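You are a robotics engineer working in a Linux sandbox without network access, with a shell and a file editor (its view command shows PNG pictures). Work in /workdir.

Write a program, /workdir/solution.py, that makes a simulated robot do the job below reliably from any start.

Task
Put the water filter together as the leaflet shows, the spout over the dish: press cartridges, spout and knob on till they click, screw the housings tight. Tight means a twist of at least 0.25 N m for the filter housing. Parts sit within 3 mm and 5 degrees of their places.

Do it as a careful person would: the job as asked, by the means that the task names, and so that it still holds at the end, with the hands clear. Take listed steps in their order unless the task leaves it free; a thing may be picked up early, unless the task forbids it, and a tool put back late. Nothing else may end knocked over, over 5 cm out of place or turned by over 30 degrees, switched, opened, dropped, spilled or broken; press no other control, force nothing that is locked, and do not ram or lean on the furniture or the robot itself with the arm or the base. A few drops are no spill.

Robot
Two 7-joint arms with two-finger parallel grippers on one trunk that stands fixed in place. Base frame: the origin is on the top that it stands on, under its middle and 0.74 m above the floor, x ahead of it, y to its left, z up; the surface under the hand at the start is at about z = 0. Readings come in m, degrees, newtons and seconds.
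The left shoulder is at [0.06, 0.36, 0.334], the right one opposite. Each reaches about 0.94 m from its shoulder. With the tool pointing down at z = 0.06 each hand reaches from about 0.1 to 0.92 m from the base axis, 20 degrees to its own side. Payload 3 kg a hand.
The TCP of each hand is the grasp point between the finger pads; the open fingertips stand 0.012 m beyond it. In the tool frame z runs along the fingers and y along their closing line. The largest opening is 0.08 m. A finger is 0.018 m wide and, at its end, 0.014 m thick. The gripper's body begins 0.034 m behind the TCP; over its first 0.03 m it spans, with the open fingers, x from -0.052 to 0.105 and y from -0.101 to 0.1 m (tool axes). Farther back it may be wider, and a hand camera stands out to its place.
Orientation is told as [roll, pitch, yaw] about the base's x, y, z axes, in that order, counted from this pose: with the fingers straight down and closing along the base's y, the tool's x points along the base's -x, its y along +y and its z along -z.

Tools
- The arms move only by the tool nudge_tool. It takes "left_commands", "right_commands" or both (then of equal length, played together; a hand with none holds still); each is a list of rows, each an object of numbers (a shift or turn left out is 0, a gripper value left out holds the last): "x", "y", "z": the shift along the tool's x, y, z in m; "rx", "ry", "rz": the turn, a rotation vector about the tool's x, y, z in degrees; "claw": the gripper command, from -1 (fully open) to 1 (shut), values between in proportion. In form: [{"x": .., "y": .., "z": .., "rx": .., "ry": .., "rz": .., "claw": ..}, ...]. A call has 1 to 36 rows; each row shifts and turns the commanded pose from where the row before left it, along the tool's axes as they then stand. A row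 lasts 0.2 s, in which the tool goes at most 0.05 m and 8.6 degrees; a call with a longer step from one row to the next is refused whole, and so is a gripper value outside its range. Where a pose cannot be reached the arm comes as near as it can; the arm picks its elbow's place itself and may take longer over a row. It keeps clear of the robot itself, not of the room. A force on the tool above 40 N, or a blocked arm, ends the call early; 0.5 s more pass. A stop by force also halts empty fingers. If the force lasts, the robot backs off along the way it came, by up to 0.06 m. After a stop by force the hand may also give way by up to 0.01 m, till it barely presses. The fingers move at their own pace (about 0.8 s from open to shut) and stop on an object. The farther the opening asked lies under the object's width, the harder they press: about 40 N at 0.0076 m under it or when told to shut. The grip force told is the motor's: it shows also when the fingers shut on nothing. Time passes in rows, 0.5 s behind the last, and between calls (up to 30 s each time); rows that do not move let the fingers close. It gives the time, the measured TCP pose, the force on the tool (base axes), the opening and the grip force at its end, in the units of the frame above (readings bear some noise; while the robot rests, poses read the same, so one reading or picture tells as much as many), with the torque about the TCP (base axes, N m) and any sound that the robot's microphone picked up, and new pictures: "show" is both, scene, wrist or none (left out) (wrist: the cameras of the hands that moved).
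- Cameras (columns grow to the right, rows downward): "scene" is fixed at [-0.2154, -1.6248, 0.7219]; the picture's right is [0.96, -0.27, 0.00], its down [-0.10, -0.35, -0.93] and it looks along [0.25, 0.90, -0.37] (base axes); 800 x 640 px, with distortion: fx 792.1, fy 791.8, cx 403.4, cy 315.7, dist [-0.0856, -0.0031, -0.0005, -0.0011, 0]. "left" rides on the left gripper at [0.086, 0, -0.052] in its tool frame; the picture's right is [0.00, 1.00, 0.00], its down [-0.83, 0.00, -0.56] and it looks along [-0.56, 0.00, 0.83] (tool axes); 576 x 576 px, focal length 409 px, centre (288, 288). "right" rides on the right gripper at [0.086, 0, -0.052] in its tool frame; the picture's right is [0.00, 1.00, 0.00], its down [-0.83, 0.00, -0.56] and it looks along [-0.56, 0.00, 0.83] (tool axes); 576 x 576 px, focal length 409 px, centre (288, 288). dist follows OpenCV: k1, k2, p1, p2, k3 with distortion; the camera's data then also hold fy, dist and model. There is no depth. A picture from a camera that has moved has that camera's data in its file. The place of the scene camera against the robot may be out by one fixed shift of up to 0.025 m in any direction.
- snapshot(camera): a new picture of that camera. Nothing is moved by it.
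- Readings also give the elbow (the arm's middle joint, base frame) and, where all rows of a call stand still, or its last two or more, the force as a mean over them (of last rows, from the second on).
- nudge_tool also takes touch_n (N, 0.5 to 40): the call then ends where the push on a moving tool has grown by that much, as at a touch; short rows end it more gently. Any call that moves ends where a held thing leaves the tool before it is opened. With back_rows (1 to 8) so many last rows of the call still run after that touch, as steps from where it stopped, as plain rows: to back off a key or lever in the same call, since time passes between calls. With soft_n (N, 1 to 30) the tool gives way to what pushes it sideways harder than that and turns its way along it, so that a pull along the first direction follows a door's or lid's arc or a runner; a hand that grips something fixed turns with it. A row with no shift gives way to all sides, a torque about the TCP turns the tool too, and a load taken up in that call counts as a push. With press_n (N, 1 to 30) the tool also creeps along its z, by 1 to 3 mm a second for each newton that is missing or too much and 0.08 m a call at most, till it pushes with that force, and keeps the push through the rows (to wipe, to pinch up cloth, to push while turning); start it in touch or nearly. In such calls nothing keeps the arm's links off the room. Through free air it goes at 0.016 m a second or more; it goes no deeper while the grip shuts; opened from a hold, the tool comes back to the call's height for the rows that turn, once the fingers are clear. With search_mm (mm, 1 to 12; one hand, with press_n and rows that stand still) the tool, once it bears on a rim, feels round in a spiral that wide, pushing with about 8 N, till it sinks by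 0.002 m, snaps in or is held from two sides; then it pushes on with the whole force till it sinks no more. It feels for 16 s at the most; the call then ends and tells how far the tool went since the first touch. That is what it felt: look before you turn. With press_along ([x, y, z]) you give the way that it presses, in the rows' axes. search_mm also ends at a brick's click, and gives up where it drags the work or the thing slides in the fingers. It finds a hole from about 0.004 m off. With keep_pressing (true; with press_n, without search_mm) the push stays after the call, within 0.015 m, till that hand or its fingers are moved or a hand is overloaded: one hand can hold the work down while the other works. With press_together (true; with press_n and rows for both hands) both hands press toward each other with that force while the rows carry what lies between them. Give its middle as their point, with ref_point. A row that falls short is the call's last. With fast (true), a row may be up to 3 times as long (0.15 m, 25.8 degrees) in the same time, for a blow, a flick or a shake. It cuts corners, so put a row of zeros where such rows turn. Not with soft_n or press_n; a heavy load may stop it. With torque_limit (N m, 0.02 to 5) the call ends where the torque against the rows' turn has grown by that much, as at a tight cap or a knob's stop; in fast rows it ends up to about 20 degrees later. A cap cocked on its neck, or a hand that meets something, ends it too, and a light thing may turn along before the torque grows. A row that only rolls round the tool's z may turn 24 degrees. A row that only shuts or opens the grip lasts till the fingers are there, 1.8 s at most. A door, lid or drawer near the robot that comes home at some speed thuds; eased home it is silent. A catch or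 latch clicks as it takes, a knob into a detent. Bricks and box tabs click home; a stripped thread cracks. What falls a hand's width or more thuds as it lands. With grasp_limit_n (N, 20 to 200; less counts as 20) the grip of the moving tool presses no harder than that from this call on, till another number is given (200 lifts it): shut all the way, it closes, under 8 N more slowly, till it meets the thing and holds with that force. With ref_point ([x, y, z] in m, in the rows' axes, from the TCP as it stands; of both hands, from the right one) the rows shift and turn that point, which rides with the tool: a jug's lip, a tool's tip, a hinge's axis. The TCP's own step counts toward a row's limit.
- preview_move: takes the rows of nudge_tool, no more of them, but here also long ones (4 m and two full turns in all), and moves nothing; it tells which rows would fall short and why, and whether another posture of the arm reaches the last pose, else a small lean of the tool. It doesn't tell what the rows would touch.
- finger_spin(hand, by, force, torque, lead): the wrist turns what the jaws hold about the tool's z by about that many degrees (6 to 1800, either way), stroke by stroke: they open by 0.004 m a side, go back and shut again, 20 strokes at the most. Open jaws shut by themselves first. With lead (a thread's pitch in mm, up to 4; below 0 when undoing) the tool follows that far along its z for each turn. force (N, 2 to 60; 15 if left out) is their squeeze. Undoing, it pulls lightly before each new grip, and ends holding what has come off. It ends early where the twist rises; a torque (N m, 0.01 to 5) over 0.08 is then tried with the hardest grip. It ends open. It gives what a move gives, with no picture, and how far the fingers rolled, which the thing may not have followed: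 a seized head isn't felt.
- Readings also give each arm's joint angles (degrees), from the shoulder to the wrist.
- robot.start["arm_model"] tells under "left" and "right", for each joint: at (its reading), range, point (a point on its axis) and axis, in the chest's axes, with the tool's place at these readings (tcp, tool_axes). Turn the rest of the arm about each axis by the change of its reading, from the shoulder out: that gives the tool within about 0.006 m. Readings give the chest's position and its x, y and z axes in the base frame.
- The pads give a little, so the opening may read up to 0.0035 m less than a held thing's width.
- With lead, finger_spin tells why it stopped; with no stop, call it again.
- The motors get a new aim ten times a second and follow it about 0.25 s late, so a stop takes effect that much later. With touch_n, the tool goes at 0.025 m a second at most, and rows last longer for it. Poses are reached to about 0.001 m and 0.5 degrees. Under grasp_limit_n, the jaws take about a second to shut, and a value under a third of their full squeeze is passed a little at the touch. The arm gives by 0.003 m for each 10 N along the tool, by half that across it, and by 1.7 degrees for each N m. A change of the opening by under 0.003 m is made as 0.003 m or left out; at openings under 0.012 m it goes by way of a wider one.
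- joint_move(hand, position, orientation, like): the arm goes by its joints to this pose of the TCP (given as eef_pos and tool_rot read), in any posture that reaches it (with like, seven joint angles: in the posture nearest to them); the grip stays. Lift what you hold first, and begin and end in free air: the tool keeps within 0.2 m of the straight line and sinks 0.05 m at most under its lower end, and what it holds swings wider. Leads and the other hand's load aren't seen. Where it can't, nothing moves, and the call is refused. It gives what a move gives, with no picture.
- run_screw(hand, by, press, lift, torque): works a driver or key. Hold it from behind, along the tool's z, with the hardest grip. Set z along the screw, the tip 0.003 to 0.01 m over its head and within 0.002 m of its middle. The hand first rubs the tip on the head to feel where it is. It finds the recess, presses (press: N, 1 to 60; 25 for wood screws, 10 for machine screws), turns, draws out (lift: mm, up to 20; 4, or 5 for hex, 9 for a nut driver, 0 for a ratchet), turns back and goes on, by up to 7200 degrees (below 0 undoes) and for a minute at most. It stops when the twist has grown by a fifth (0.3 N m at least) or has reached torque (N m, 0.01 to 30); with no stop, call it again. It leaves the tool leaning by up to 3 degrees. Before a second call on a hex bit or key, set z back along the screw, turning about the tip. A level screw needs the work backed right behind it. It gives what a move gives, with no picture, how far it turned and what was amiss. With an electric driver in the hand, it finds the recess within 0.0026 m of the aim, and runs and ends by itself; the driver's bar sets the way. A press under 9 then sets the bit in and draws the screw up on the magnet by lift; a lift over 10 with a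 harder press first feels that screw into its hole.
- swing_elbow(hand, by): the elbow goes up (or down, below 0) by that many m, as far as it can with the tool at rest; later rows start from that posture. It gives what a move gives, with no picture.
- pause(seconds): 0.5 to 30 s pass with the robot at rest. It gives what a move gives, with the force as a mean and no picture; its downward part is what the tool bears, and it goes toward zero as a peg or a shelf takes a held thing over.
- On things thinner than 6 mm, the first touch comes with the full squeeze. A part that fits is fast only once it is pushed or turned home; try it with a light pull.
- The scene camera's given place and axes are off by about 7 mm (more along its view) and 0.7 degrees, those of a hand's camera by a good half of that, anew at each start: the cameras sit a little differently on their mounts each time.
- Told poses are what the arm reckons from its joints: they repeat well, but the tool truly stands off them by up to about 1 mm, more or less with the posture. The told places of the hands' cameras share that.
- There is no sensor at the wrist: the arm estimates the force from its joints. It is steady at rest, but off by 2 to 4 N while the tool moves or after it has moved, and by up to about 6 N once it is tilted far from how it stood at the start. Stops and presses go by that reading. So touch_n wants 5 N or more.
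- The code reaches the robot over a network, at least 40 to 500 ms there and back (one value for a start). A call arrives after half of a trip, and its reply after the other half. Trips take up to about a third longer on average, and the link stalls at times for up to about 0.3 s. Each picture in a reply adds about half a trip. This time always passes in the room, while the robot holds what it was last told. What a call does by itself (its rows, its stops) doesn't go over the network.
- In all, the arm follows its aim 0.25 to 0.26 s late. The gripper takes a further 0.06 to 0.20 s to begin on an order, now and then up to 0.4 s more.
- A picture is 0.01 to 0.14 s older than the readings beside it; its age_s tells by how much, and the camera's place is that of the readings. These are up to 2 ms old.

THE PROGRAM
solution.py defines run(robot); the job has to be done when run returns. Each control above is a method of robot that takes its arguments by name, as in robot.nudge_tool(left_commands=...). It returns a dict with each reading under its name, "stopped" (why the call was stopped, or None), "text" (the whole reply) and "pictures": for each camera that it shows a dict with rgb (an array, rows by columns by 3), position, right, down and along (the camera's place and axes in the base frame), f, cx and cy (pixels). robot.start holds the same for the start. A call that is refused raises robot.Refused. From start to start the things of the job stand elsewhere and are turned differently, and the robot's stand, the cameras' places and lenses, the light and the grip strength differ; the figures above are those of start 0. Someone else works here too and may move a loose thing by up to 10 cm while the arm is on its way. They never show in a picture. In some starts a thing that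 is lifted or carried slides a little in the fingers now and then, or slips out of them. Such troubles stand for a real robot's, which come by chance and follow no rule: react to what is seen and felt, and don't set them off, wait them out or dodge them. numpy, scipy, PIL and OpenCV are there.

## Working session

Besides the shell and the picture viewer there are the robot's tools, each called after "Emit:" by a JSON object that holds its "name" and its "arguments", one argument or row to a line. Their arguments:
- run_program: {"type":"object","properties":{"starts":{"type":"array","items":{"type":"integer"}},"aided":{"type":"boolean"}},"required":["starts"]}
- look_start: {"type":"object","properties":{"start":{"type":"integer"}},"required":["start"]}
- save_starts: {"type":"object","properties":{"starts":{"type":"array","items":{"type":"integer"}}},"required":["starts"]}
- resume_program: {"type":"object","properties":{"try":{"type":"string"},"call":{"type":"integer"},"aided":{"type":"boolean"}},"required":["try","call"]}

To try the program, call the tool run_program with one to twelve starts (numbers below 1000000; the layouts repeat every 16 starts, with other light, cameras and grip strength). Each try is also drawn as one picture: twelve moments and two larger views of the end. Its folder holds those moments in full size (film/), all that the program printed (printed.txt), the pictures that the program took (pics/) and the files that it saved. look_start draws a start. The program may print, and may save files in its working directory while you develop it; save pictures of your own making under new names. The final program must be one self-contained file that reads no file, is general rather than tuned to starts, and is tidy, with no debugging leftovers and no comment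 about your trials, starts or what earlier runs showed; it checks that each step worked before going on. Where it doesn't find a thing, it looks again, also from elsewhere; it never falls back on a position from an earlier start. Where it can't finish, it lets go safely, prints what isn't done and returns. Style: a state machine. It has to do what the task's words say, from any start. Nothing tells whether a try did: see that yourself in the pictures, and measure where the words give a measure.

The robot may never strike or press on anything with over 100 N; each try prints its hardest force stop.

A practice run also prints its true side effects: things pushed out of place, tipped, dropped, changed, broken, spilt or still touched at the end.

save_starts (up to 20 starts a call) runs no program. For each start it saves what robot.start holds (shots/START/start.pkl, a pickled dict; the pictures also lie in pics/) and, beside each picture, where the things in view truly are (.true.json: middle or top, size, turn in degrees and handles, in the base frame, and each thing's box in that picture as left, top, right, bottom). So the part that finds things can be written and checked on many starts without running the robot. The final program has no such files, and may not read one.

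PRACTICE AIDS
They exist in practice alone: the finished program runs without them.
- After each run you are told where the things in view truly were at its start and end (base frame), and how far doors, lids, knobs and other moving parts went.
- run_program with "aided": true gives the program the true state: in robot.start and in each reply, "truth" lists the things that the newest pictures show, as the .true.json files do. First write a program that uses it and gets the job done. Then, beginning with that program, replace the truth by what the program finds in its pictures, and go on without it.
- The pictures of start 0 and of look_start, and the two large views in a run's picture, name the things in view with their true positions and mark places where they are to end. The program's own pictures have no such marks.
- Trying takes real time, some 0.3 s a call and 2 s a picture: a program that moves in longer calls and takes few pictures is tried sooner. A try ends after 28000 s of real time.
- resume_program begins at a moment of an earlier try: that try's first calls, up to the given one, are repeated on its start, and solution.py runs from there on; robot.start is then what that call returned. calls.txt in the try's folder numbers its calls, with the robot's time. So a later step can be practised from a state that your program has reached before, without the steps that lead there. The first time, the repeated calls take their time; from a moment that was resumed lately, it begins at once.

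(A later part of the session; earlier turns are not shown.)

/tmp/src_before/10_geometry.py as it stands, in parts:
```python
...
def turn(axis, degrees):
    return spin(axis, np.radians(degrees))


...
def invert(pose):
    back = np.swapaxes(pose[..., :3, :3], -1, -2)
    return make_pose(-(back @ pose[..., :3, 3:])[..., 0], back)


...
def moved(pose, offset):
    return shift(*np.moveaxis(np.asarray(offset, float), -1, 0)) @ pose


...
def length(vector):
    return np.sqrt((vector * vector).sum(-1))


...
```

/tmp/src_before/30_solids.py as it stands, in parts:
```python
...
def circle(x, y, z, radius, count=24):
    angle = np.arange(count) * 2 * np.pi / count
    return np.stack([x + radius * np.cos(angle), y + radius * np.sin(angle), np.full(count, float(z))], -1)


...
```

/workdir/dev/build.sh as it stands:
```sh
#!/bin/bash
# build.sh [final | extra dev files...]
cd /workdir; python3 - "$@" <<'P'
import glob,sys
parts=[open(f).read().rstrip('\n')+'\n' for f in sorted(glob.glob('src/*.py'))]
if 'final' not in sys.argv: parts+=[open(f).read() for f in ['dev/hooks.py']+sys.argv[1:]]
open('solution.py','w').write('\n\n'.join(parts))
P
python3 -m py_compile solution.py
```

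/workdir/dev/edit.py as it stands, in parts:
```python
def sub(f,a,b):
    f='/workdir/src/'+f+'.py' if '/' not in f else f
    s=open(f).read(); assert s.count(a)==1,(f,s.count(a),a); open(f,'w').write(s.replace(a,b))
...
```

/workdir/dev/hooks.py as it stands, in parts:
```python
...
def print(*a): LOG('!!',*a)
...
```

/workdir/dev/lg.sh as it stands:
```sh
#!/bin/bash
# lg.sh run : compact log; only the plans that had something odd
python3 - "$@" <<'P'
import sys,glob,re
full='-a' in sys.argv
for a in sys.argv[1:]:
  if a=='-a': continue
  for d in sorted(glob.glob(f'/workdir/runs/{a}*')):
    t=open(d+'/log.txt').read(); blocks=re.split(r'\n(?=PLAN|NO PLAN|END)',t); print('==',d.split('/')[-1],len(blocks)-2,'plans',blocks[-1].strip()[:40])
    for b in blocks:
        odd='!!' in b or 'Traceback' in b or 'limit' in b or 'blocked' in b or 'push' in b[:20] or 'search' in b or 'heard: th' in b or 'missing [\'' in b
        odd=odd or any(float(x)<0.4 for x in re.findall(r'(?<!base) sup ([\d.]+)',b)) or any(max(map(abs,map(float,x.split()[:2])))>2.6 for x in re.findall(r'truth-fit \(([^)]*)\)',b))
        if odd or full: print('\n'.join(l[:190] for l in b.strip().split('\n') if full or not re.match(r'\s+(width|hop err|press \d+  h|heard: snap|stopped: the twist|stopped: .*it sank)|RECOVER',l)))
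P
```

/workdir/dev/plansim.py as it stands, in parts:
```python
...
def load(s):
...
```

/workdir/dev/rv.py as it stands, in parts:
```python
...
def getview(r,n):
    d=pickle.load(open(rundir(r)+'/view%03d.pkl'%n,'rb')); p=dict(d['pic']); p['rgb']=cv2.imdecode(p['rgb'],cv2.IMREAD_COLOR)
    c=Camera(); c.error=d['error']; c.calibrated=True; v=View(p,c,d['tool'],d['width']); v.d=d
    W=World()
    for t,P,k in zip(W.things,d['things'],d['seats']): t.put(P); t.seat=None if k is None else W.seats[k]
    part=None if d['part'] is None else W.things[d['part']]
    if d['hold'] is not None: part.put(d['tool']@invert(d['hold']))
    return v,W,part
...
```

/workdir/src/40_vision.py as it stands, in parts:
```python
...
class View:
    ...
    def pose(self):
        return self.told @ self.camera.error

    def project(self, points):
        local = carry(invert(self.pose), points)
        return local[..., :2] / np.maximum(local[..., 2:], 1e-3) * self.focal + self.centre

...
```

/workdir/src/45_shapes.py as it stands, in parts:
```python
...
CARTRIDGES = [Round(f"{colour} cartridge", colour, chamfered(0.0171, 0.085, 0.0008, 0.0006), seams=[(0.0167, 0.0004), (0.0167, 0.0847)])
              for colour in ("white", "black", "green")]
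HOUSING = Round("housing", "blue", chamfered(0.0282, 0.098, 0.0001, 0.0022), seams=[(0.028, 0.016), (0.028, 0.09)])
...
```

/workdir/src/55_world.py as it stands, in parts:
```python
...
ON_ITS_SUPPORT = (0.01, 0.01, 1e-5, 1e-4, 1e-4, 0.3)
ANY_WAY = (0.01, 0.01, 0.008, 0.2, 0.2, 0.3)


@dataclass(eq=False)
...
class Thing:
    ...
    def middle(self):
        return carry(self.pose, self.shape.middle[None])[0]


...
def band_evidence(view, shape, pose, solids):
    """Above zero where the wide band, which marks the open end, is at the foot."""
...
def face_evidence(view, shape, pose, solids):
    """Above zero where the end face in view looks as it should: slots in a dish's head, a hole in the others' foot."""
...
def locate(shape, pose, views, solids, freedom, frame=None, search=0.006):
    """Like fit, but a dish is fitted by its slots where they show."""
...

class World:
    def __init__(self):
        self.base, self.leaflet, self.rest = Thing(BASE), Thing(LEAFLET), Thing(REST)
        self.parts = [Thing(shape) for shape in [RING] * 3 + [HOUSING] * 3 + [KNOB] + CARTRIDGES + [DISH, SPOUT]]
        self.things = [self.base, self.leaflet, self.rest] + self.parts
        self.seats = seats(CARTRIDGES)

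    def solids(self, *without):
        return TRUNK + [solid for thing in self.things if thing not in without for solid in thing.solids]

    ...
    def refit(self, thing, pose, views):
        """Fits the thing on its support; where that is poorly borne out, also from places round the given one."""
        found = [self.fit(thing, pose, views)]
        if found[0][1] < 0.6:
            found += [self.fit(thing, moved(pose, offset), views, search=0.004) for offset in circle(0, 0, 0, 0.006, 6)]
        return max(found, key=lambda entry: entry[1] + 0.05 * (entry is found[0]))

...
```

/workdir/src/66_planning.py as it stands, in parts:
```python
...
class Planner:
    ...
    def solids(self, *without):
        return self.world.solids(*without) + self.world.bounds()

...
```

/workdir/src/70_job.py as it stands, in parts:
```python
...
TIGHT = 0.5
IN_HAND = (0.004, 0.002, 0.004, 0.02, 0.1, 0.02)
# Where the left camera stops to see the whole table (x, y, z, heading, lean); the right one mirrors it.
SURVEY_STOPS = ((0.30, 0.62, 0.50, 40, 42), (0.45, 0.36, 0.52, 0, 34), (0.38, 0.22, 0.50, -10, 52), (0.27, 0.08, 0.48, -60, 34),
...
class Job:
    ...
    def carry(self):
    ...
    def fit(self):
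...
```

View /workdir/v/a.png

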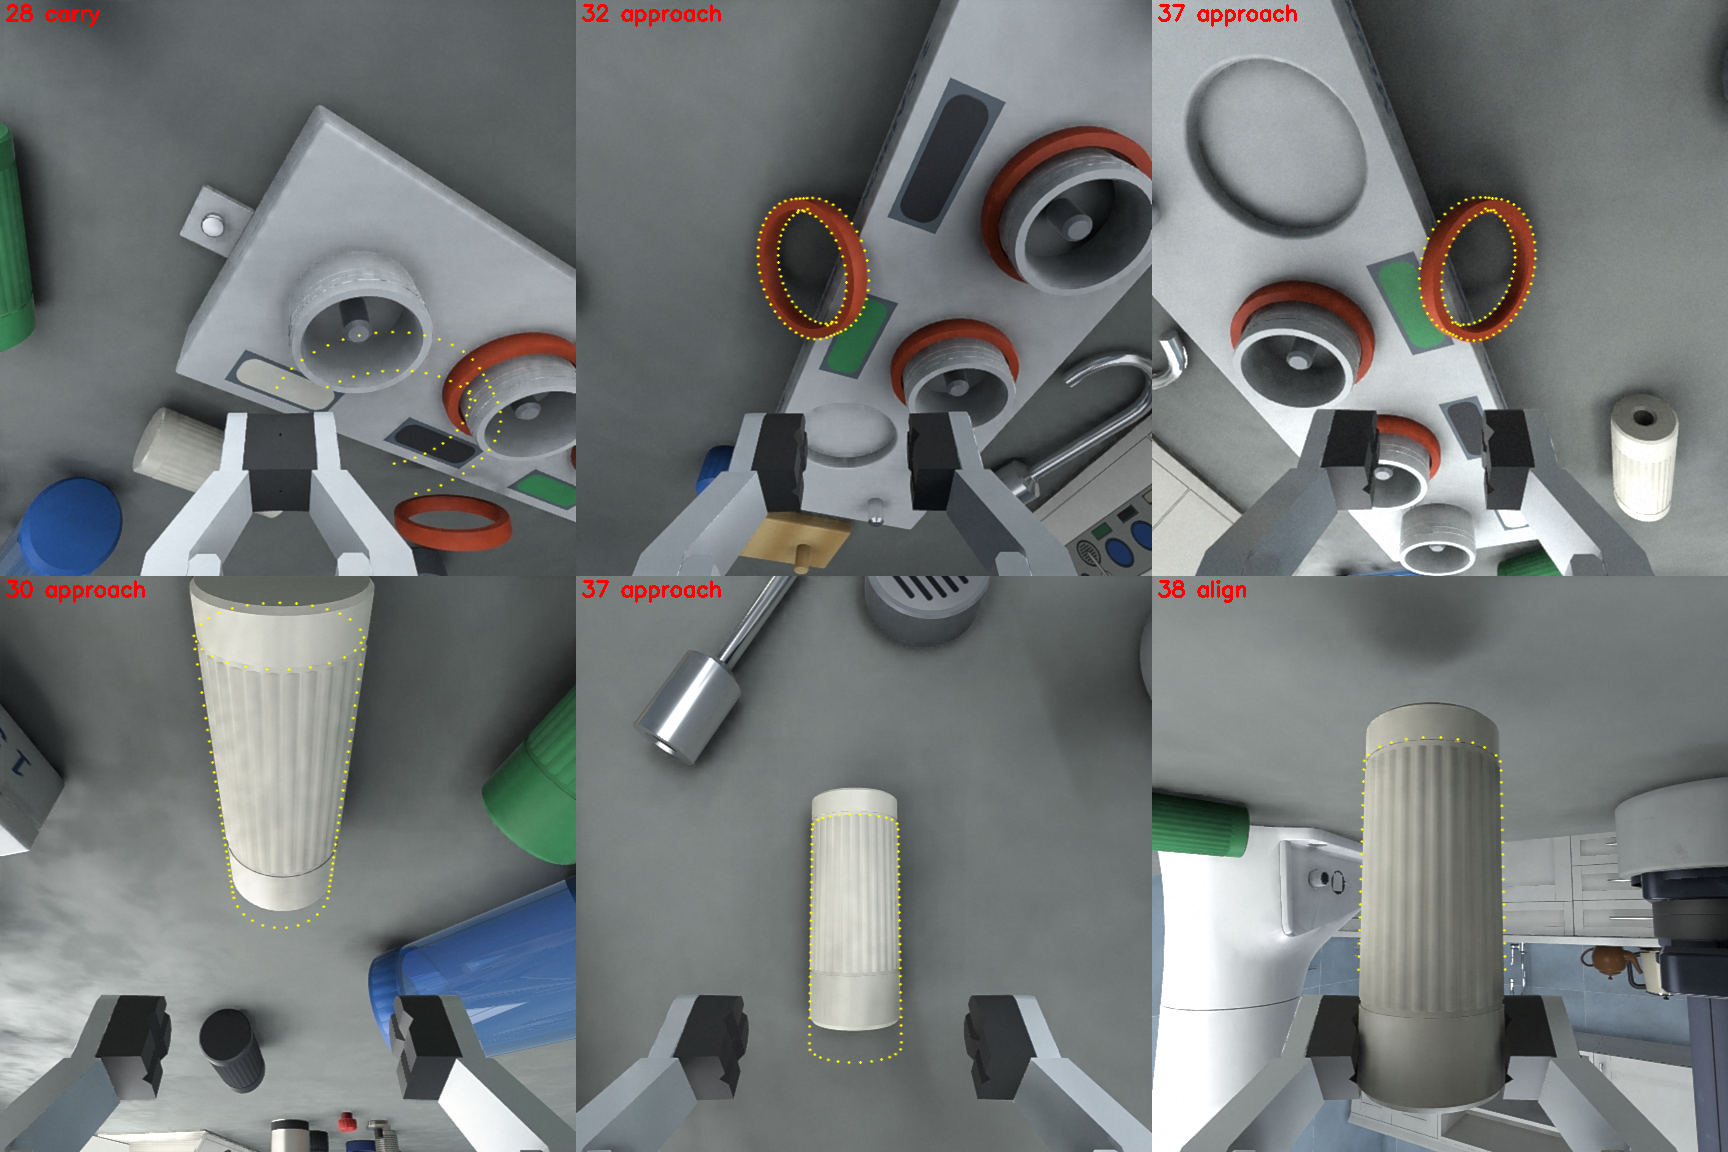

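```bash
cd /workdir && cat > /tmp/t1.py <<'E'
import sys; sys.path.insert(0,'/workdir/dev')
from rv import *
for r,n in(('025_start5',30),('025_start5',37),('025_start5',38),('025_start0',100),('025_start0',97),('025_start0',94),('025_start0',89)):
    v,W,part=getview(r,n)
    print(r,n,part.shape.name,'axis',part.pose[:3,2].round(2),'band',band_evidence(v,part.shape,part.pose,W.solids(part)),'face',face_evidence(v,part.shape,part.pose,W.solids(part)),'foot px',v.project(carry(part.pose,np.array([[0,0,0.],[0,0,.085]]))).round())
    t=min(v.d['truth'],key=lambda t: length(np.array(t['centre'])-part.middle)); print('   ',t)
E
python3 /tmp/t1.py; bash dev/lg.sh 025_start5 -a | sed -n '/PLAN 336s/,/PLAN 550s/p' | cut -c1-150; cat src/45_shapes.py | sed -n 1,400p | grep -n "CARTRIDGES\|class Round" 
```

```text
025_start5 30 white cartridge axis [ 0.25  0.97 -0.  ] band 0.5274177193641663 face 0.0 foot px [[279.  54.]
 [280. 311.]]
    {'name': 'sediment cartridge', 'centre': [0.28, 0.314, 0.017], 'size': [0.034, 0.034, 0.085], 'yaw': -104.0, 'tilt': 90, 'foot_top_z': [0.0, 0.034]}
025_start5 37 white cartridge axis [ 0.25  0.97 -0.  ] band 0.33018723130226135 face 0.0 foot px [[279. 248.]
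 [279. 471.]]
    {'name': 'sediment cartridge', 'centre': [0.206, 0.063, 0.017], 'size': [0.034, 0.034, 0.085], 'yaw': 165.0, 'tilt': 90, 'foot_top_z': [-0.002, 0.036]}
025_start5 38 white cartridge axis [-0. -0.  1.] band 0.0 face 0.0 foot px [[280. 189.]
 [279. 550.]]
    {'name': 'sediment cartridge', 'centre': [0.208, 0.07, 0.068], 'size': [0.034, 0.034, 0.085], 'yaw': -39.0, 'tilt': 180, 'foot_top_z': [0.026, 0.111]}
025_start0 100 green cartridge axis [0. 0. 1.] band 0.8277271389961243 face 0.9328184127807617 foot px [[287. 239.]
 [286. 386.]]
    {'name': 'mineral cartridge', 'centre': [0.351, 0.201, 0.043], 'size': [0.034, 0.034, 0.085], 'yaw': -173.0, 'tilt': 0, 'foot_top_z': [0.0, 0.085]}
025_start0 97 green cartridge axis [-0.97  0.26 -0.  ] band -0.1641550064086914 face 1.0 foot px [[293. 282.]
 [302.  53.]]
    {'name': 'mineral cartridge', 'centre': [0.351, 0.198, 0.017], 'size': [0.034, 0.034, 0.085], 'yaw': -105.0, 'tilt': 90, 'foot_top_z': [-0.002, 0.036]}
025_start0 94 green cartridge axis [-0.99  0.15  0.  ] band 0.24353784322738647 face 0.0 foot px [[287.  90.]
 [286. 343.]]
    {'name': 'mineral cartridge', 'centre': [0.327, 0.322, 0.017], 'size': [0.034, 0.034, 0.085], 'yaw': 171.0, 'tilt': 90, 'foot_top_z': [0.0, 0.034]}
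025_start0 89 white cartridge axis [-0.26 -0.97 -0.  ] band 0.5326125025749207 face 0.0 foot px [[284. 242.]
 [285. 465.]]
    {'name': 'sediment cartridge', 'centre': [0.587, 0.401, 0.017], 'size': [0.034, 0.034, 0.085], 'yaw': 165.0, 'tilt': 90, 'foot_top_z': [-0.002, 0.036]}
PLAN 336s right white cartridge at [0.208 0.073 0.017] grip z69 tilt 48 -> up
   v37 appro d(0.1 -0.1 0.0) turn 0 sup 0.71 truth-fit (-2.3 -9.8 -0.1)
   width 0.0329
   v38 fit white d(-0.7 -0.1 1.5) rot[0 0 0] sup 0.94 truth-fit (-0.6 -1.1 -9.2)
   feel off (-0.1 0.3 14.8)
!! Setback: the place isn't free
   (v39 in set_down)
RECOVER
   v40 fit white d(0.4 0.0 0.1) rot[0 0 0] sup 0.82 truth-fit (0.2 -0.5 -9.1)
   feel off (-0.4 0.7 14.6)
!! Setback: the place isn't free
   (v41 in set_down)
RECOVER
   v42 fit white d(-0.8 -0.9 2.4) rot[ 0 -2  0] sup 0.68 truth-fit (3.1 0.2 -7.6)
   feel off (-0.5 0.5 13.7)
   v43 check d(2.6 0.6 0.0) turn 0 sup 0.66 truth-fit (1.4 -0.1 0.5)
PLAN 391s right white cartridge at [0.213 0.071 0.043] grip z52 tilt 0 -> seat
   v44 appro d(1.0 1.1 -0.0) turn 0 sup 0.67 truth-fit (0.5 -1.3 0.5)
   orient white -11.57
PLAN 398s right white cartridge at [0.214 0.072 0.043] grip z55 tilt 120 -> lie
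   v45 appro d(-0.1 -1.0 -0.0) turn 0 sup 0.93 truth-fit (0.6 -0.3 0.5)
   width 0.0318
   v46 fit white d(-0.9 0.3 -0.1) rot[0 1 0] sup 0.45 truth-fit (1.2 -0.5 -0.3)
   feel off (0.5 -0.1 6.1)
   v47 check d(-0.7 -2.7 0.0) turn 0 sup 0.87 truth-fit (0.7 -0.8 -0.1)
PLAN 437s right white cartridge at [0.209 0.068 0.017] grip z69 tilt 48 -> up
   hop err 2.0
   v48 appro d(1.0 -0.8 -0.0) turn 0 sup 1.00 truth-fit (-0.2 0.1 -0.1)
   width 0.0333
   v49 fit white d(-1.9 -0.3 -0.5) rot[0 0 0] sup 0.96 truth-fit (0.9 -0.3 -1.5)
   feel off (-0.4 -0.2 7.4)
   v50 check d(-1.3 -0.3 0.0) turn 0 sup 0.91 truth-fit (1.3 0.8 0.5)
PLAN 474s right white cartridge at [0.209 0.07  0.043] grip z52 tilt 0 -> seat
   v51 appro d(0.6 1.1 -0.0) turn 0 sup 0.60 truth-fit (0.7 -0.3 0.5)
   width 0.0333
   v52 fit white d(-0.1 -0.1 0.1) rot[0 0 0] sup 0.80 truth-fit (0.0 -0.9 -0.6)
   feel off (-0.0 0.2 12.7)
   press 15  h 4.7 
   heard: snap
   press 22  h 0.5
PLAN 508s left black cartridge at [0.375 0.546 0.017] grip z69 tilt 48 -> up
   hop err 0.0
   v53 appro d(0.2 -1.3 -0.0) turn 0 sup 0.98 truth-fit (-0.4 0.0 -0.1)
   width 0.0333
   v54 fit black d(0.8 0.4 0.9) rot[ 0 -1  0] sup 0.96 truth-fit (-0.3 -0.4 -0.0)
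   feel off (0.2 0.3 6.2)
   v55 check d(0.5 0.3 -0.0) turn 0 sup 0.88 truth-fit (-0.5 -0.8 0.5)
PLAN 550s left black cartridge at [0.371 0.531 0.042] grip z52 tilt 0 -> seat
63:class Round(Shape):
209:CARTRIDGES = [Round(f"{colour} cartridge", colour, chamfered(0.0171, 0.085, 0.0008, 0.0006), seams=[(0.0167, 0.0004), (0.0167, 0.0847)])
```

```bash
cd /workdir && sed -n '1,/^def calibrate/p' src/40_vision.py | head -190; sed -n 1,125p src/45_shapes.py
```

```text
# ---------------------------------------------------------------------------
# Pictures, and fitting the outlines of known shapes to their edges.
# ---------------------------------------------------------------------------
GREY = (1 / 3, 1 / 3, 1 / 3)
RIPPLE = "ripple"


class Camera:
    """A hand's camera; error is its true pose as seen from its told one."""

    MOUNT = make_pose([0.086, 0, -0.052], np.array([[0, 1, 0], [-0.8264, 0, -0.563], [-0.563, 0, 0.8264]]).T)

    def __init__(self):
        self.error = np.eye(4)
        self.calibrated = False


class View:
    """One picture of a hand's camera."""

    def __init__(self, picture, camera, tool, width):
        axes = np.array([picture["right"], picture["down"], picture["along"]]).T
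        self.told = make_pose(picture["position"], Rotation.from_matrix(axes).as_matrix())
        self.camera, self.tool = camera, tool
        self.focal, self.centre = picture["f"], np.array([picture["cx"], picture["cy"]]) - 0.5
        self.rgb = np.asarray(picture["rgb"], np.uint8)
        self.size = np.array(self.rgb.shape[1::-1])
        self.fingers = [finger.placed(tool) for finger in fingers(width)]
        self.channels, self.masks = {}, {}

    @property
    def pose(self):
        return self.told @ self.camera.error

    def project(self, points):
        local = carry(invert(self.pose), points)
        return local[..., :2] / np.maximum(local[..., 2:], 1e-3) * self.focal + self.centre

    def shows(self, points, solids):
        """Which points lie in the picture with nothing in front of them."""
        pixels, eye = self.project(points), origin(self.pose)
        shown = ((pixels > 3) & (pixels < self.size - 4)).all(-1)
        low, high = np.minimum(points.min(0), eye), np.maximum(points.max(0), eye)
        for solid in solids:
            if (solid.low < high).all() and (solid.high > low).all():
                shown &= ~solid.hides(eye, points)
        return shown & (sample(self.finger_mask, pixels) < 0.5)

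    def paint(self, solids, margin=0):
        """A mask of the pixels that the solids cover."""
        mask = np.zeros(self.rgb.shape[:2], np.uint8)
        for solid in solids:
            if (carry(invert(self.pose), solid.corners)[:, 2] > 0.005).any():
                corners = np.clip(self.project(solid.corners), -3e4, 3e4)
                cv2.fillConvexPoly(mask, cv2.convexHull(np.round(corners).astype(np.int32)), 1)
        return cv2.dilate(mask, np.ones((2 * margin + 1,) * 2, np.uint8))

    @property
    def finger_mask(self):
        margin = 15 if self.camera.calibrated else 35
        if margin not in self.masks:
            self.masks[margin] = self.paint(self.fingers, margin)
        return self.masks[margin]

    @cached_property
    def balanced(self):
        """The picture with the colour cast taken out, judged by its nearly grey pixels."""
        rgb = self.rgb.astype(np.float32)
        pixels = rgb[::6, ::6].reshape(-1, 3) + 1
        grey = pixels[(pixels.min(1) > 0.72 * pixels.max(1)) & (pixels.max(1) < 245) & (pixels.min(1) > 25)]
        cast = np.median(grey / grey.mean(1, keepdims=True), 0) if len(grey) > 50 else np.ones(3)
        return cv2.GaussianBlur(rgb / cast.astype(np.float32), (0, 0), 0.7)

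    def channel(self, mix):
        if mix not in self.channels:
            self.channels[mix] = self.ripple() if mix is RIPPLE else self.balanced @ np.float32(mix)
        return self.channels[mix]

    def ripple(self):
        """From 0 on plain ground to 100 where the brightness changes within a few millimetres."""
        grey, scale = np.log(self.channel(GREY) + 15), self.focal / max(origin(self.pose)[2], 0.2)
        change = np.abs(grey - cv2.GaussianBlur(grey, (0, 0), 0.0018 * scale))
        return 100 * ramp(cv2.GaussianBlur(change, (0, 0), 0.0012 * scale), 0.015, 0.06)


def ramp(value, low, high):
    return np.clip((value - low) / (high - low), 0, 1)


def sample(image, pixels):
    return map_coordinates(image, [pixels[..., 1], pixels[..., 0]], order=1, mode="nearest", output=np.float32)


def trace(corners, spacing, closed=True):
    """Points and directions along a polygon."""
    corners = np.asarray(corners, float)
    corners = np.vstack([corners, corners[:1]]) if closed else corners
    sides = np.diff(corners, axis=0)
    ends = np.concatenate([[0], np.cumsum(length(sides))])
    count = max(4, round(ends[-1] / spacing))
    marks = (np.arange(count) + 0.5) * ends[-1] / count
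    index = np.searchsorted(ends, marks) - 1
    return corners[index] + unit(sides)[index] * (marks - ends[index])[:, None], unit(sides)[index]


def joined(traces):
    return tuple(np.vstack(column) for column in zip(*traces))


@dataclass
class Edges:
    """Where the edges of a picture lie against the expected outline."""
    points: np.ndarray
    pulls: np.ndarray
    offsets: np.ndarray
    found: np.ndarray

    def rows(self, frame):
        """How the offsets depend on a small motion of the points, given in the frame's axes."""
        pulls = self.pulls @ frame[:3, :3]
        return np.hstack([pulls, np.cross(carry(invert(frame), self.points), pulls)])

    def weights(self, reach):
        return self.found / (1 + (self.offsets / max(0.6, reach / 4)) ** 2)


def visible_outline(view, shape, pose, solids):
    """The shape's edge points in view, their pixels, their outward directions in the picture, and which of them are creases."""
    eye = carry(invert(pose), origin(view.pose)[None])[0]
    outline = shape.outline(eye)
    points, directions = joined([outline] + shape.creases(eye))
    points, directions = carry(pose, points), directions @ pose[:3, :3].T
    shown = np.flatnonzero(view.shows(points, solids))
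    points, directions = points[shown], directions[shown]
    pixels = view.project(points)
    return points, pixels, unit(view.project(points + 1e-4 * directions) - pixels)[:, ::-1] * [1, -1], shown >= len(outline[0])


def best_slip(view, shape, pose, reach):
    """The shift of the picture that lays the most edges on the shape's outline."""
    _, pixels, normals, _ = visible_outline(view, shape, pose, [])
    smooth = cv2.GaussianBlur(view.channel(GREY), (0, 0), 1.0)
    slopes = np.pad(np.stack(np.gradient(smooth)[::-1], -1), [(reach, reach), (reach, reach), (0, 0)])
    votes = np.zeros((2 * reach + 1,) * 2)
    for (column, row), normal in zip(np.round(pixels).astype(int), normals):
        votes += np.minimum(np.abs(slopes[row:row + len(votes), column:column + len(votes)] @ normal), 12)
    return np.array(np.unravel_index(votes.argmax(), votes.shape))[::-1] - reach


def falls(image, across, along):
    """How the image falls over 2 pixels, along each row of spots across an edge."""
    profiles = sum(sample(image, across + side * along[:, None]) for side in (-1.5, 0, 1.5)) / 3
    return profiles[:, :-4] - profiles[:, 4:]


def outermost(fall, strongest, contrast):
    """The last clear peak in each row: on a mirroring thing, the stronger ones may be reflections."""
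    peaks = (fall > 1.5 * contrast) & (fall > 0.15 * fall.max(1, keepdims=True))
    peaks[:, 1:] &= fall[:, 1:] >= fall[:, :-1]
    return np.where(peaks.any(1), fall.shape[1] - 1 - peaks[:, ::-1].argmax(1), strongest)


def find_edges(view, shape, pose, solids, reach, slip=(0, 0)):
    """Searches across the shape's outline, up to reach pixels to either side."""
    points, pixels, normals, creased = visible_outline(view, shape, pose, solids)
    steps = np.arange(-reach - 1.5, reach + 1.6, 0.5)
    along = normals[:, ::-1] * [1, -1]
    across = pixels[:, None] + slip + normals[:, None] * steps[:, None]
    fall, steps = falls(view.channel(shape.mix), across, along), steps[2:-2]
    fall = fall if shape.signed else np.abs(fall)
    if creased.any():
        fall[creased] = np.maximum(np.abs(fall[creased]), np.abs(falls(view.channel(GREY), across[creased], along[creased])))
    best = (fall * (1 - 0.4 * (steps / steps[-1]) ** 2)).argmax(1)
    if shape.shiny:
        best = outermost(fall, best, shape.contrast)
    peak = fall[np.arange(len(best)), best]
    shares = np.maximum(fall - 0.7 * peak[:, None], 0) * (np.abs(steps - steps[best, None]) < 1.6)
    offsets = (shares * steps).sum(1) / (shares.sum(1) + 1e-9) + normals @ slip
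    found = np.clip(peak / shape.contrast - 0.5, 0, 1) * (best > 0) * (best < len(steps) - 1)
    pulls = np.stack([((view.project(points + 1e-5 * axis) - pixels) * normals).sum(1) / 1e-5
                      for axis in np.eye(3)], -1)
    return Edges(points, pulls, offsets, found)


def fit(shape, pose, views, solids, freedom, frame=None, search=0.006):
    """Moves the shape onto its edges in the views.

    Freedom tells how far it may shift (m) and turn (rad) along the axes of the frame.
    Returns the pose and the share of the outline in view that is borne out by edges.
    """
# ---------------------------------------------------------------------------
# The things on the table. A part's frame lies in the middle of the end that
# goes down when it is fitted, with z up along its axis.
# ---------------------------------------------------------------------------
DECK, NECK_TOP = 0.030, 0.0525
NECKS = [(0.008, y) for y in (0.140, 0.055, -0.030)]
LABELS = [(-0.041, y) for _, y in NECKS]
RECESS, SPOUT_POST, KNOB_POST = (-0.021, -0.102), (0.034, -0.102), (0.020, -0.158)
UPRIGHT = np.eye(4)
MIXES = {"red": (1, -0.5, -0.5), "green": (-0.5, 1, -0.5), "blue": (-1, 0, 1), "wood": (1, 0, -1),
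         "white": GREY, "black": tuple(-share for share in GREY), "busy": GREY}

TABLE = box((-1, 2), (-2, 2), (-1, 0))
TRUNK = [post(0, 0, 0, 0.04, 0.054), box((-0.11, 0.035), (-0.035, 0.035), (0.03, 0.125)),
         rod((-0.02, 0, 0.1), (-0.18, 0, 0.8), 0.04)]
for shoulder_y in (0.36, -0.36):
    TRUNK += [post(0.06, shoulder_y, 0, 0.14, 0.075), post(0.06, shoulder_y, 0.14, 0.22, 0.062),
              post(0.06, shoulder_y, 0.22, 0.40, 0.1), rod((0.06, shoulder_y, 0.32), (0.1, shoulder_y * 0.65, 0.32), 0.075),
              box((-0.1, 0.07), (shoulder_y - 0.1, shoulder_y + 0.1), (0, 0.015)),
              box((-0.09, 0.06), (shoulder_y - 0.08, shoulder_y + 0.08), (0, 0.1))]


def rectangle(x, y, z, half_x, half_y):
    return [(x + i * half_x, y + j * half_y, z) for i, j in ((-1, -1), (1, -1), (1, 1), (-1, 1))]


def chamfered(radius, height, foot, head):
    """The profile of a cylinder whose rims are cut back by so much."""
    return [(0, 0), (radius - foot, 0), (radius, foot), (radius, height - head), (radius - head, height), (0, height)]


class Shape:
    """What a thing looks like: its colour cue, its solids and the ways it can lie (pose, headings)."""

    def __init__(self, name, cue, solids, lies):
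        self.name, self.cue, self.solids, self.lies = name, cue, solids, lies
        self.mix, self.signed, self.shiny = MIXES[cue], cue not in ("busy", "white"), False
        self.contrast, self.tolerance = 6 if cue in ("black", "busy") else 10, 0.0006
        corners = np.vstack([solid.corners for solid in solids])
        self.middle = (corners.min(0) + corners.max(0)) / 2

    def creases(self, eye):
        """The lines in view that lie within the outline."""
        return []


class Fixture(Shape):
    """A shape whose outline is a fixed set of lines."""

    def __init__(self, name, cue, solids, headings, lines, inside, outside):
        super().__init__(name, cue, solids, [(UPRIGHT, headings)])
        self.signed, self.lines = False, joined(lines)
        self.inside, self.outside = joined(inside)[0], joined(outside)[0]

    def probes(self, lie):
        """Points that bear the shape's cue, and points round it that don't."""
        return self.inside, self.outside

    def outline(self, eye):
        return self.lines


class Round(Shape):
    """A turned shape.

    Its profile runs in (radius, z) from the inside of its foot outward, up and inward.
    Seams are circles that show on its flank; plate is the radius of one on its top.
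    """

    def __init__(self, name, cue, profile, rolls=True, seams=(), plate=None):
        self.profile, self.seams, self.plate = np.array(profile, float), seams, plate
        self.radius, self.height = self.profile.max(0).tolist()
        self.flipped = shift(z=self.height) @ turn(0, 180)
        self.lying = shift(z=self.radius) @ turn(1, 90) @ shift(z=-self.height / 2)
        super().__init__(name, cue, [post(0, 0, 0, self.height, self.radius)],
                         [(UPRIGHT, [0])] + [(self.lying, range(0, 180, 10))] * rolls)
        size = min(self.radius, self.height / 2)
        spread = circle(0, 0, 0, self.radius - size, 1 if size == self.radius else 24)
        levels = np.linspace(size, self.height - size, 1 + math.ceil((self.height - 2 * size) / size * 1.5))
        self.balls = np.array([(x, y, z, size) for x, y, _ in spread for z in levels])

    def leaning(self, degrees):
        """The pose in which it leans by that much on one of its rims."""
        pose = turn(1, degrees)
        return moved(pose, -carry(pose, self.solids[0].corners)[:, 2].min() * UP)

    def probes(self, lie):
        floor = lie[2, 3] - (self.radius if lie[2, 2] < 0.5 else 0)
        if lie[2, 2] < 0.5:
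            inside = [trace(rectangle(0, 0, self.radius, self.height / 2 - 0.004, self.radius * share), 0.008)
                      for share in (0.2, 0.75)]
            outside = [trace(rectangle(0, 0, self.radius, self.height / 2 + 0.009, self.radius + 0.007), 0.008)]
        elif self.profile[0, 0] > 0:
            inside = [trace(circle(0, 0, self.height, self.radius - 0.0025), 0.006)]
            outside = [trace(circle(0, 0, self.height, self.radius + step), 0.01) for step in (-0.013, 0.008)]
        else:
            inside = [trace(circle(0, 0, z, self.radius * share), 0.008)
                      for z, share in ((self.height, 0.3), (self.height, 0.75), (self.height / 2, 0.6))]
            outside = [trace(circle(0, 0, self.height, self.radius + 0.008), 0.008)]
        return joined(inside)[0] + floor * UP, joined(outside)[0] + floor * UP

    @cached_property
    def outward(self):
        return circle(0, 0, 0, 1, max(24, round(1600 * self.radius)))

    def outline(self, eye):
        """The rims and flanks that part the faces turned to the eye from the others."""
        out, lines = self.outward, []
        radii, heights = self.profile.T
        facing = ((out @ eye - radii[:-1, None]) * np.diff(heights)[:, None]
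                  - ((eye[2] - heights[:-1]) * np.diff(radii))[:, None]) > 0
        for i in range(int(radii[0] == 0), len(facing)):
            if not (self.plate and eye[2] > self.height and heights[i] == self.height):
                way = facing[i - 1].astype(int) - facing[i]
                lines.append(((out * radii[i] + UP * heights[i])[way != 0], (np.cross(UP, out) * way[:, None])[way != 0]))
            if heights[i + 1] - heights[i] > 0.004 and np.hypot(*eye[:2]) > radii[i] * 1.05:
                for side in (1, -1):
                    angle = math.atan2(eye[1], eye[0]) + side * math.acos(radii[i] / np.hypot(*eye[:2]))
                    ends = [(radii[i] * math.cos(angle), radii[i] * math.sin(angle), z) for z in heights[i:i + 2]]
                    lines.append(trace(ends[::-side], 0.003, closed=False))
        return joined(lines)

    def creases(self, eye):
        out = self.outward
        front = out[out @ eye > self.radius]
```

```bash
cd /workdir && sed -n 125,230p src/45_shapes.py
```

```text
        front = out[out @ eye > self.radius]
        lines = [(front * radius + UP * z, np.cross(UP, front)) for radius, z in self.seams
                 if 0.003 < z < self.height - 0.003 or (eye[2] - z) * (z - self.height / 2) > 0]
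        if self.plate and eye[2] > self.height:
            lines += [(out * self.plate + UP * self.height, np.cross(UP, out))] * 2
        return lines


class Grille(Round):
    """The dish with its slots, which run along x."""

    def __init__(self, dish):
        super().__init__(dish.name, dish.cue, dish.profile, plate=dish.plate)
        end = circle(0, 0, self.height, 0.00125, 12)[np.arange(-3, 4)]
        self.slots = [np.vstack([end + (half, 0, 0), (end + (half, 0, 0)) * [-1, -1, 1]]) + (0, 0.0058 * row, 0)
                      for row, half in enumerate((0.0101, 0.0153, 0.0179, 0.0187, 0.0179, 0.0153, 0.0101), -3)]
        self.marks = [trace(slot, 0.003) for slot in self.slots]

    def creases(self, eye):
        return super().creases(eye) + self.marks


class Spout(Shape):
    """A collar and a bent tube; the hook points along -x."""

    def __init__(self):
        self.radius, self.height, self.gauge, self.loop = 0.013, 0.15, 0.004, shift(-0.028, 0, 0.118)
        bend = np.radians(np.arange(0, 181, 30))
        arc = np.stack([0.028 * (np.cos(bend) - 1), 0 * bend, 0.118 + 0.028 * np.sin(bend)], -1)
        self.spine = np.vstack([[0, 0, 0.04], arc, [-0.056, 0, 0.108]])
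        self.collar = Round("collar", "busy", chamfered(self.radius, 0.04, 0.0005, 0.0015))
        fine = np.radians(np.arange(0, 181, 5))
        self.tube = trace(np.vstack([self.spine[0], np.stack(
            [0.028 * (np.cos(fine) - 1), 0 * fine, 0.118 + 0.028 * np.sin(fine)], -1), self.spine[-1]]), 0.003, False)
        lying = [shift(-0.075, 0, 0.013) @ turn(1, 93.6) @ turn(2, side) for side in (90, -90)]
        super().__init__("spout", "busy", self.collar.solids + [rod(a, b, 0.0045) for a, b in zip(self.spine, self.spine[1:])],
                         [(lie, range(0, 360, 5)) for lie in lying] + [(UPRIGHT, range(0, 360, 15))])
        self.shiny, self.tolerance = True, 0.001
        self.balls = np.vstack([self.collar.balls, np.insert(self.tube[0][::3], 3, self.gauge, 1)])

    def probes(self, lie):
        points, along = (column[::3] for column in self.tube)
        across = np.cross(along, [0, 1, 0]) if lie[2, 2] < 0.5 else np.array([0, 1, 0])
        collar = np.array([(x, 0, z) for x in (-0.007, 0.007) for z in (0.005, 0.015, 0.025, 0.035)])
        outside = [points + 0.013 * across, points - 0.013 * across, collar * [3.2, 1, 1]]
        return carry(lie, np.vstack([points, collar])), carry(lie, np.vstack(outside))

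    def outline(self, eye):
        points, along = self.tube
        across = unit(np.cross(along, eye - points)) * self.gauge
        clear = np.abs((unit(eye - points) * along).sum(1)) < 0.93
        points, along = joined([self.collar.outline(eye)] + [((points + side * across)[clear], -side * along[clear]) for side in (1, -1)])
        shown = ~np.any([solid.hides(eye, points, 0.02) for solid in self.solids], 0)
        return points[shown], along[shown]


def on_leaflet(*spots):
    """Points of the leaflet's slanted face, given across it and up it."""
    return [(up * 0.5, across, up * 0.866) for across, up in spots]


BASE = Fixture(
    "base", "white",
    [box((-0.058, 0.058), (-0.185, 0.185), (0, DECK)), box((-0.013, 0.013), (-0.208, 0.208), (0, 0.007)),
     post(*SPOUT_POST, DECK, 0.0503, 0.006), post(*KNOB_POST, DECK, 0.044, 0.005)]
    + [post(*neck, DECK, NECK_TOP, 0.0235) for neck in NECKS],
    range(-60, 61, 2),
    [trace(rectangle(0, 0, DECK, 0.058, 0.185), 0.008), trace(circle(*RECESS, DECK, 0.0293, 72), 0.006)]
    + [trace(rectangle(*label, DECK, 0.0097, 0.025), 0.006) for label in LABELS]
    + [trace(circle(*neck, NECK_TOP, 0.020, 72), 0.005) for neck in NECKS],
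    [trace(rectangle(0, 0, DECK, 0.05, 0.177), 0.03)], [trace(rectangle(0, 0, DECK, 0.07, 0.2), 0.03)])
RULES = ([trace(on_leaflet((-0.202, up), (0.202, up)), 0.012, False) for up in (0.001, 0.010, 0.097, 0.185)]
         + [trace(on_leaflet((y, 0.010), (y, 0.185)), 0.012, False) for y in (-0.21, -0.202, -0.0675, 0.0675, 0.202, 0.21)])
LEAFLET = Fixture(
    "leaflet", "busy", [Solid([(x, y, z) for y in (-0.21, 0.21) for x, z in ((0, 0), (0.153, 0.265), (0.193, 0))])],
    range(-45, 46, 1), RULES, RULES + [trace(on_leaflet((-0.19, 0.045), (0.19, 0.045)), 0.012, False)],
    [trace([(-0.014, -0.21, 0), (-0.014, 0.21, 0)], 0.012, False)]
    + [trace(on_leaflet((y, 0), (y, 0.15)), 0.012, False) for y in (-0.225, 0.225)])
REST = Fixture(
    "spout rest", "wood", [box((-0.045, 0.045), (-0.035, 0.035), (0, 0.008)), box((-0.025, 0.025), (-0.006, 0.006), (0, 0.028))],
    range(0, 180, 6), [trace(rectangle(0, 0, 0.008, 0.045, 0.035), 0.005)],
    [trace(rectangle(0, 0, 0.008, 0.04, 0.03), 0.01)], [trace(rectangle(0, 0, 0.008, 0.051, 0.041), 0.01)])

RING = Round("seal ring", "red", [(0.0249, 0), (0.0293, 0), (0.0293, 0.008), (0.0249, 0.008), (0.0249, 0)], rolls=False)
CARTRIDGES = [Round(f"{colour} cartridge", colour, chamfered(0.0171, 0.085, 0.0008, 0.0006), seams=[(0.0167, 0.0004), (0.0167, 0.0847)])
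              for colour in ("white", "black", "green")]
HOUSING = Round("housing", "blue", chamfered(0.0282, 0.098, 0.0001, 0.0022), seams=[(0.028, 0.016), (0.028, 0.09)])
DISH = Round("dish", "busy", chamfered(0.028, 0.02, 0.001, 0.001), plate=0.025)
GRILLE = Grille(DISH)
KNOB = Round("knob", "blue", chamfered(0.0145, 0.026, 0.0002, 0.002))
SPOUT = Spout()
```

```bash
cd /workdir && cat runs/025_start4/printed.txt | head -20; grep -h "screwed" runs/02[345]*/log.txt | awk '{print $3,$6}' | tr '\n' ' '; python3 - <<'E'
import pickle,glob
for d in sorted(glob.glob('/workdir/runs/02[345]*')):
    f=sorted(glob.glob(d+'/view*.pkl'))
    if not f: continue
    t=pickle.load(open(f[-1],'rb'))['truth']
    print(d[-12:],[(x['name'][:6],x['centre'],x['yaw'],x.get('tilt')) for x in t if x['name'] in('spout',) or 'base' in x['name']])
E
grep -h -B6 "fell short" runs/025_start4/log.txt | cut -c1-100; grep -h "^   press [0-9]*  h\|heard" runs/02[345]*/log.txt | awk '/heard/{getline; print $2}' | sort | uniq -c
```

```text
setbacks 3 open 0
-0.6 915.0'] -0.4 921.0'] 1.6 67.0'] -0.3 871.0'] -1.8 908.0'] -0.6 897.0'] -0.9 872.0'] -0.1 891.0'] -0.0 890.0'] -0.8 910.0'] -1.1 903.0'] -0.9 907.0'] 0.4 903.0'] 2.0 890.0'] 0.3 908.0'] 0.4 861.0'] -0.5 900.0'] 1.2 904.0'] 0.2 904.0'] 0.9 902.0'] -0.4 879.0'] 0.6 909.0'] -0.6 899.0'] -0.1 922.0'] 0.3 898.0'] 1.6 915.0'] -1.3 871.0'] s/023_start1 [('spout', [0.421, -0.073, 0.105], -88.0, 0)]
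s/023_start2 [('spout', [0.36, -0.396, 0.009], 144.0, 94)]
s/023_start4 [('spout', [0.071, -0.201, 0.009], -19.0, 94)]
s/023_start9 [('spout', [0.421, -0.172, 0.105], -91.0, 0)]
s/025_start0 [('spout', [0.549, -0.475, 0.075], -105.0, 0)]
/025_start10 [('spout', [0.421, -0.072, 0.105], -90.0, 0)]
s/025_start4 [('spout', [0.371, -0.122, 0.105], -90.0, 0)]
s/025_start5 [('spout', [0.421, 0.028, 0.105], -90.0, 0)]
s/025_start6 [('spout', [0.421, -0.172, 0.105], -89.0, 0)]
s/025_start8 [('spout', [0.421, -0.222, 0.105], -90.0, 0)]
   v54 fit white d(-0.5 0.1 -0.2) rot[ 0 -1  0] sup 0.92 truth-fit (0.0 0.7 0.5)
   feel off (0.1 0.6 12.3)
   press 15  h 5.3 
   press 22  h 3.9 
   heard: snap
   press 30  h 0.5 
!! Setback: the arm fell short
--
   v84 fit spout d(-0.7 -0.1 -2.4) rot[0 1 0] sup 0.70 truth-fit (0.0 -0.1 -2.3)
   feel off (-0.0 -0.2 5.8)
   press 15  h 3.6 
   press 22  h 3.4 
   heard: snap
   press 30  h 2.3 
!! Setback: the arm fell short
      3 15
     26 22
     14 30
      1 pop
```

```bash
cd /workdir && cat dev/edit.py && python3 - <<'E'
import sys; sys.path.insert(0,'dev')
from edit import *
sub('55_world','''ANY_WAY = (0.01, 0.01, 0.008, 0.2, 0.2, 0.3)
''','''ANY_WAY = (0.01, 0.01, 0.008, 0.2, 0.2, 0.3)
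IN_HAND = (0.004, 0.002, 0.004, 0.02, 0.1, 0.02)
''')
sub('70_job','''IN_HAND = (0.004, 0.002, 0.004, 0.02, 0.1, 0.02)
''','')
sub('55_world','''class World:
''','''def locate_held(shape, pose, view):
    """Fits a part in the fingers; where that is poorly borne out, also slid or swung between them."""
    tool = view.tool
    found = [locate(shape, pose, [view], [], IN_HAND, tool)]
    if found[0][1] < 0.8:
        slides = [0.007 * way for way in (*tool[:3, [0, 2]].T, *-tool[:3, [0, 2]].T)]
        slides += [distance * pose[:3, 2] for distance in np.arange(-0.04, 0.041, 0.008) if shape.height > 0.05]
        starts = [moved(pose, slide) for slide in slides] + list(tool @ turn(1, [-36, -24, -12, 12, 24, 36]) @ invert(tool) @ pose)
        found += [fit(shape, start, [view], [], IN_HAND, tool) for start in starts]
    return max(found, key=lambda entry: entry[1] + 0.2 * (entry is found[0]))


class World:
''')
sub('55_world','''        if found[0][1] < 0.6:
            found += [self.fit(thing, moved(pose, offset), views, search=0.004) for offset in circle(0, 0, 0, 0.006, 6)]
''','''        offsets = list(circle(0, 0, 0, 0.006, 6)) if found[0][1] < 0.6 else []
        if found[0][1] < 0.85 and abs(pose[2, 2]) < 0.3 and thing.shape in CARTRIDGES + [HOUSING]:
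            offsets += [distance * pose[:3, 2] for distance in (-0.018, -0.009, 0.009, 0.018)]
        found += [self.fit(thing, moved(pose, offset), views, search=0.004) for offset in offsets]
''')
E
dev/build.sh; cat dev/lib.py | head -20
cat > dev/held.py <<'E'
import sys; sys.path.insert(0,'/workdir/dev')
from rv import *
import time
res={}
for d in sorted(glob.glob('/workdir/runs/02[3-9]*')):
  r=d.split('/')[-1]
  for f in sorted(glob.glob(d+'/view*.pkl')):
    D=pickle.load(open(f,'rb'))
    if D['state']!='align' or not D['truth'] or D['hold'] is None: continue
    n=int(f[-7:-4])
    if r=='025_start0' and n>103: continue
    v,W,part=getview(r,n); sh=part.shape; c=lambda P: carry(P,sh.middle[None])[0]
    t=min((np.array(t['centre']) for t in D['truth']),key=lambda t: length(t-part.middle))
    p0,s0=locate(sh,part.pose,[v],[],IN_HAND,v.tool); t0=time.time(); p1,s1=locate_held(sh,part.pose,v); dt=time.time()-t0
    e0,e1=length(c(p0)-t)*1000,length(c(p1)-t)*1000
    if abs(e0-e1)>0.5 or e1>4: print(r,n,sh.name,'old %.1f (%.2f) new %.1f (%.2f) %.1fs'%(e0,s0,e1,s1,dt))
    if len(sys.argv)>1 and sh.height>0.05 and e0<3:
        for s in (0.01,0.019,0.03):
            way=part.pose[:3,2]*(1 if part.pose[:3,2]@v.tool[:3,2]<0 else -1)
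            p,su=locate_held(sh,moved(part.pose,s*way),v); res.setdefault((sh.name,s),[]).append(length(c(p)-t)<0.004)
for k,x in sorted(res.items()): print(k,sum(x),len(x))
E
time python3 dev/held.py 1
```

```text
def sub(f,a,b):
    f='/workdir/src/'+f+'.py' if '/' not in f else f
    s=open(f).read(); assert s.count(a)==1,(f,s.count(a),a); open(f,'w').write(s.replace(a,b))
def between(f,a,b,new):
    f='/workdir/src/'+f+'.py' if '/' not in f else f
    s=open(f).read(); i=s.index(a); j=s.index(b,i) if b else len(s); open(f,'w').write(s[:i]+new+s[j:])
import sys,glob,os
sys.path.insert(0,'/workdir/dev')
from data import *
for f in sorted(glob.glob('/workdir/src/*.py')): exec(compile(open(f).read(),f,'exec'))
def tool_of(st,h): return make_pose(st[h+'_eef_pos'],Rotation.from_euler('xyz',st[h+'_tool_rot'],degrees=True).as_matrix())@TOOL_DOWN
def views_of(shots,cams=None):
    cams=cams or {'left':Camera(),'right':Camera()}; out=[]
    for sh in shots:
        h,p=next(iter(sh['pictures'].items())); v=View(p,cams[h],tool_of(sh['state'],h),sh['state'][h+'_width']); v.hand=h; out.append(v)
    return out,cams
def crop(v,c,half,scale,pts=(),cols=((0,0,255),(0,255,255),(0,255,0),(255,0,255))):
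    u=v.project(np.array([c],float))[0]; M=np.array([[-scale,0,(u[0]+half)*scale],[0,-scale,(u[1]+half)*scale]])
    im=cv2.warpAffine(v.rgb[...,::-1].copy(),M,(int(2*half*scale),)*2,flags=cv2.INTER_CUBIC)
    for P,col in zip(pts,cols):
        if len(P):
            for q in v.project(P)@M[:,:2].T+M[:,2]:
                if np.abs(q).max()<1e4: cv2.circle(im,tuple(np.round(q*16).astype(int)),10,col,-1,cv2.LINE_AA,4)
    return im
def tile(ims,cols,out='/workdir/v/a.png'):
    H=max(a.shape[0] for a in ims);W=max(a.shape[1] for a in ims); o=np.zeros((H*((len(ims)+cols-1)//cols),W*cols,3),np.uint8)Traceback (most recent call last):
  File "/workdir/dev/held.py", line 20, in <module>
    p,su=locate_held(sh,moved(part.pose,s*way),v); res.setdefault((sh.name,s),[]).append(length(c(p)-t)<0.004)
         ~~~~~~~~~~~^^^^^^^^^^^^^^^^^^^^^^^^^^^^^
  File "/workdir/src/55_world.py", line 133, in locate_held
    found += [fit(shape, start, [view], [], IN_HAND, tool) for start in starts]
              ~~~^^^^^^^^^^^^^^^^^^^^^^^^^^^^^^^^^^^^^^^^^
  File "/workdir/src/40_vision.py", line 199, in fit
    edges = find_edges(view, shape, now, solids, reach)
  File "/workdir/src/40_vision.py", line 165, in find_edges
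    points, pixels, normals, creased = visible_outline(view, shape, pose, solids)
                                       ~~~~~~~~~~~~~~~^^^^^^^^^^^^^^^^^^^^^^^^^^^
  File "/workdir/src/40_vision.py", line 133, in visible_outline
    shown = np.flatnonzero(view.shows(points, solids))
                           ~~~~~~~~~~^^^^^^^^^^^^^^^^
  File "/workdir/src/40_vision.py", line 43, in shows
    low, high = np.minimum(points.min(0), eye), np.maximum(points.max(0), eye)
                           ~~~~~~~~~~^^^
    return umr_minimum(a, axis, None, out, keepdims, initial, where)
ValueError: zero-size array to reduction operation minimum which has no identity

real	0m2.966s
user	0m3.054s
sys	0m0.084s
```

```bash
cd /workdir && python3 - <<'E'
import sys; sys.path.insert(0,'dev')
from edit import *
sub('40_vision','''        low, high = np.minimum(points.min(0), eye), np.maximum(points.max(0), eye)
''','''        low, high = np.vstack([points, eye]).min(0), np.vstack([points, eye]).max(0)
''')
E
time python3 dev/held.py 1
```

```text
023_start1 77 spout old 4.1 (0.51) new 4.1 (0.51) 0.2s
023_start1 81 spout old 2.9 (0.52) new 26.5 (0.74) 0.2s
023_start4 73 white cartridge old 1.9 (0.45) new 7.8 (0.95) 0.1s
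025_start0 101 green cartridge old 31.7 (0.45) new 31.7 (0.45) 0.1s
025_start0 103 green cartridge old 32.6 (0.60) new 32.6 (0.60) 0.1s
025_start10 82 dish old 6.5 (0.55) new 6.5 (0.55) 0.1s
025_start4 48 white cartridge old 4.3 (0.71) new 4.3 (0.71) 0.2s
025_start5 31 white cartridge old 8.9 (0.56) new 8.9 (0.56) 0.2s
025_start5 38 white cartridge old 9.3 (0.94) new 9.3 (0.94) 0.0s
025_start5 40 white cartridge old 9.2 (0.82) new 9.2 (0.82) 0.0s
025_start5 42 white cartridge old 8.2 (0.68) new 8.2 (0.68) 0.2s
025_start5 46 white cartridge old 1.4 (0.45) new 6.0 (0.80) 0.1s
025_start6 43 seal ring old 4.6 (0.57) new 5.0 (0.91) 0.1s
025_start6 49 spout old 5.1 (0.48) new 8.7 (0.76) 0.2s
025_start6 52 black cartridge old 0.9 (0.55) new 9.2 (0.91) 0.1s
025_start8 43 green cartridge old 0.9 (0.35) new 10.9 (0.95) 0.1s
025_start8 74 dish old 5.7 (0.34) new 5.7 (0.34) 0.1s
('black cartridge', 0.01) 17 22
('black cartridge', 0.019) 7 22
('black cartridge', 0.03) 12 22
('green cartridge', 0.01) 21 25
('green cartridge', 0.019) 21 25
('green cartridge', 0.03) 24 25
('housing', 0.01) 56 65
('housing', 0.019) 58 65
('housing', 0.03) 63 65
('spout', 0.01) 2 13
('spout', 0.019) 5 13
('spout', 0.03) 7 13
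('white cartridge', 0.01) 21 25
('white cartridge', 0.019) 5 25
('white cartridge', 0.03) 15 25
real	1m20.693s
user	1m19.953s
sys	0m0.711s
```

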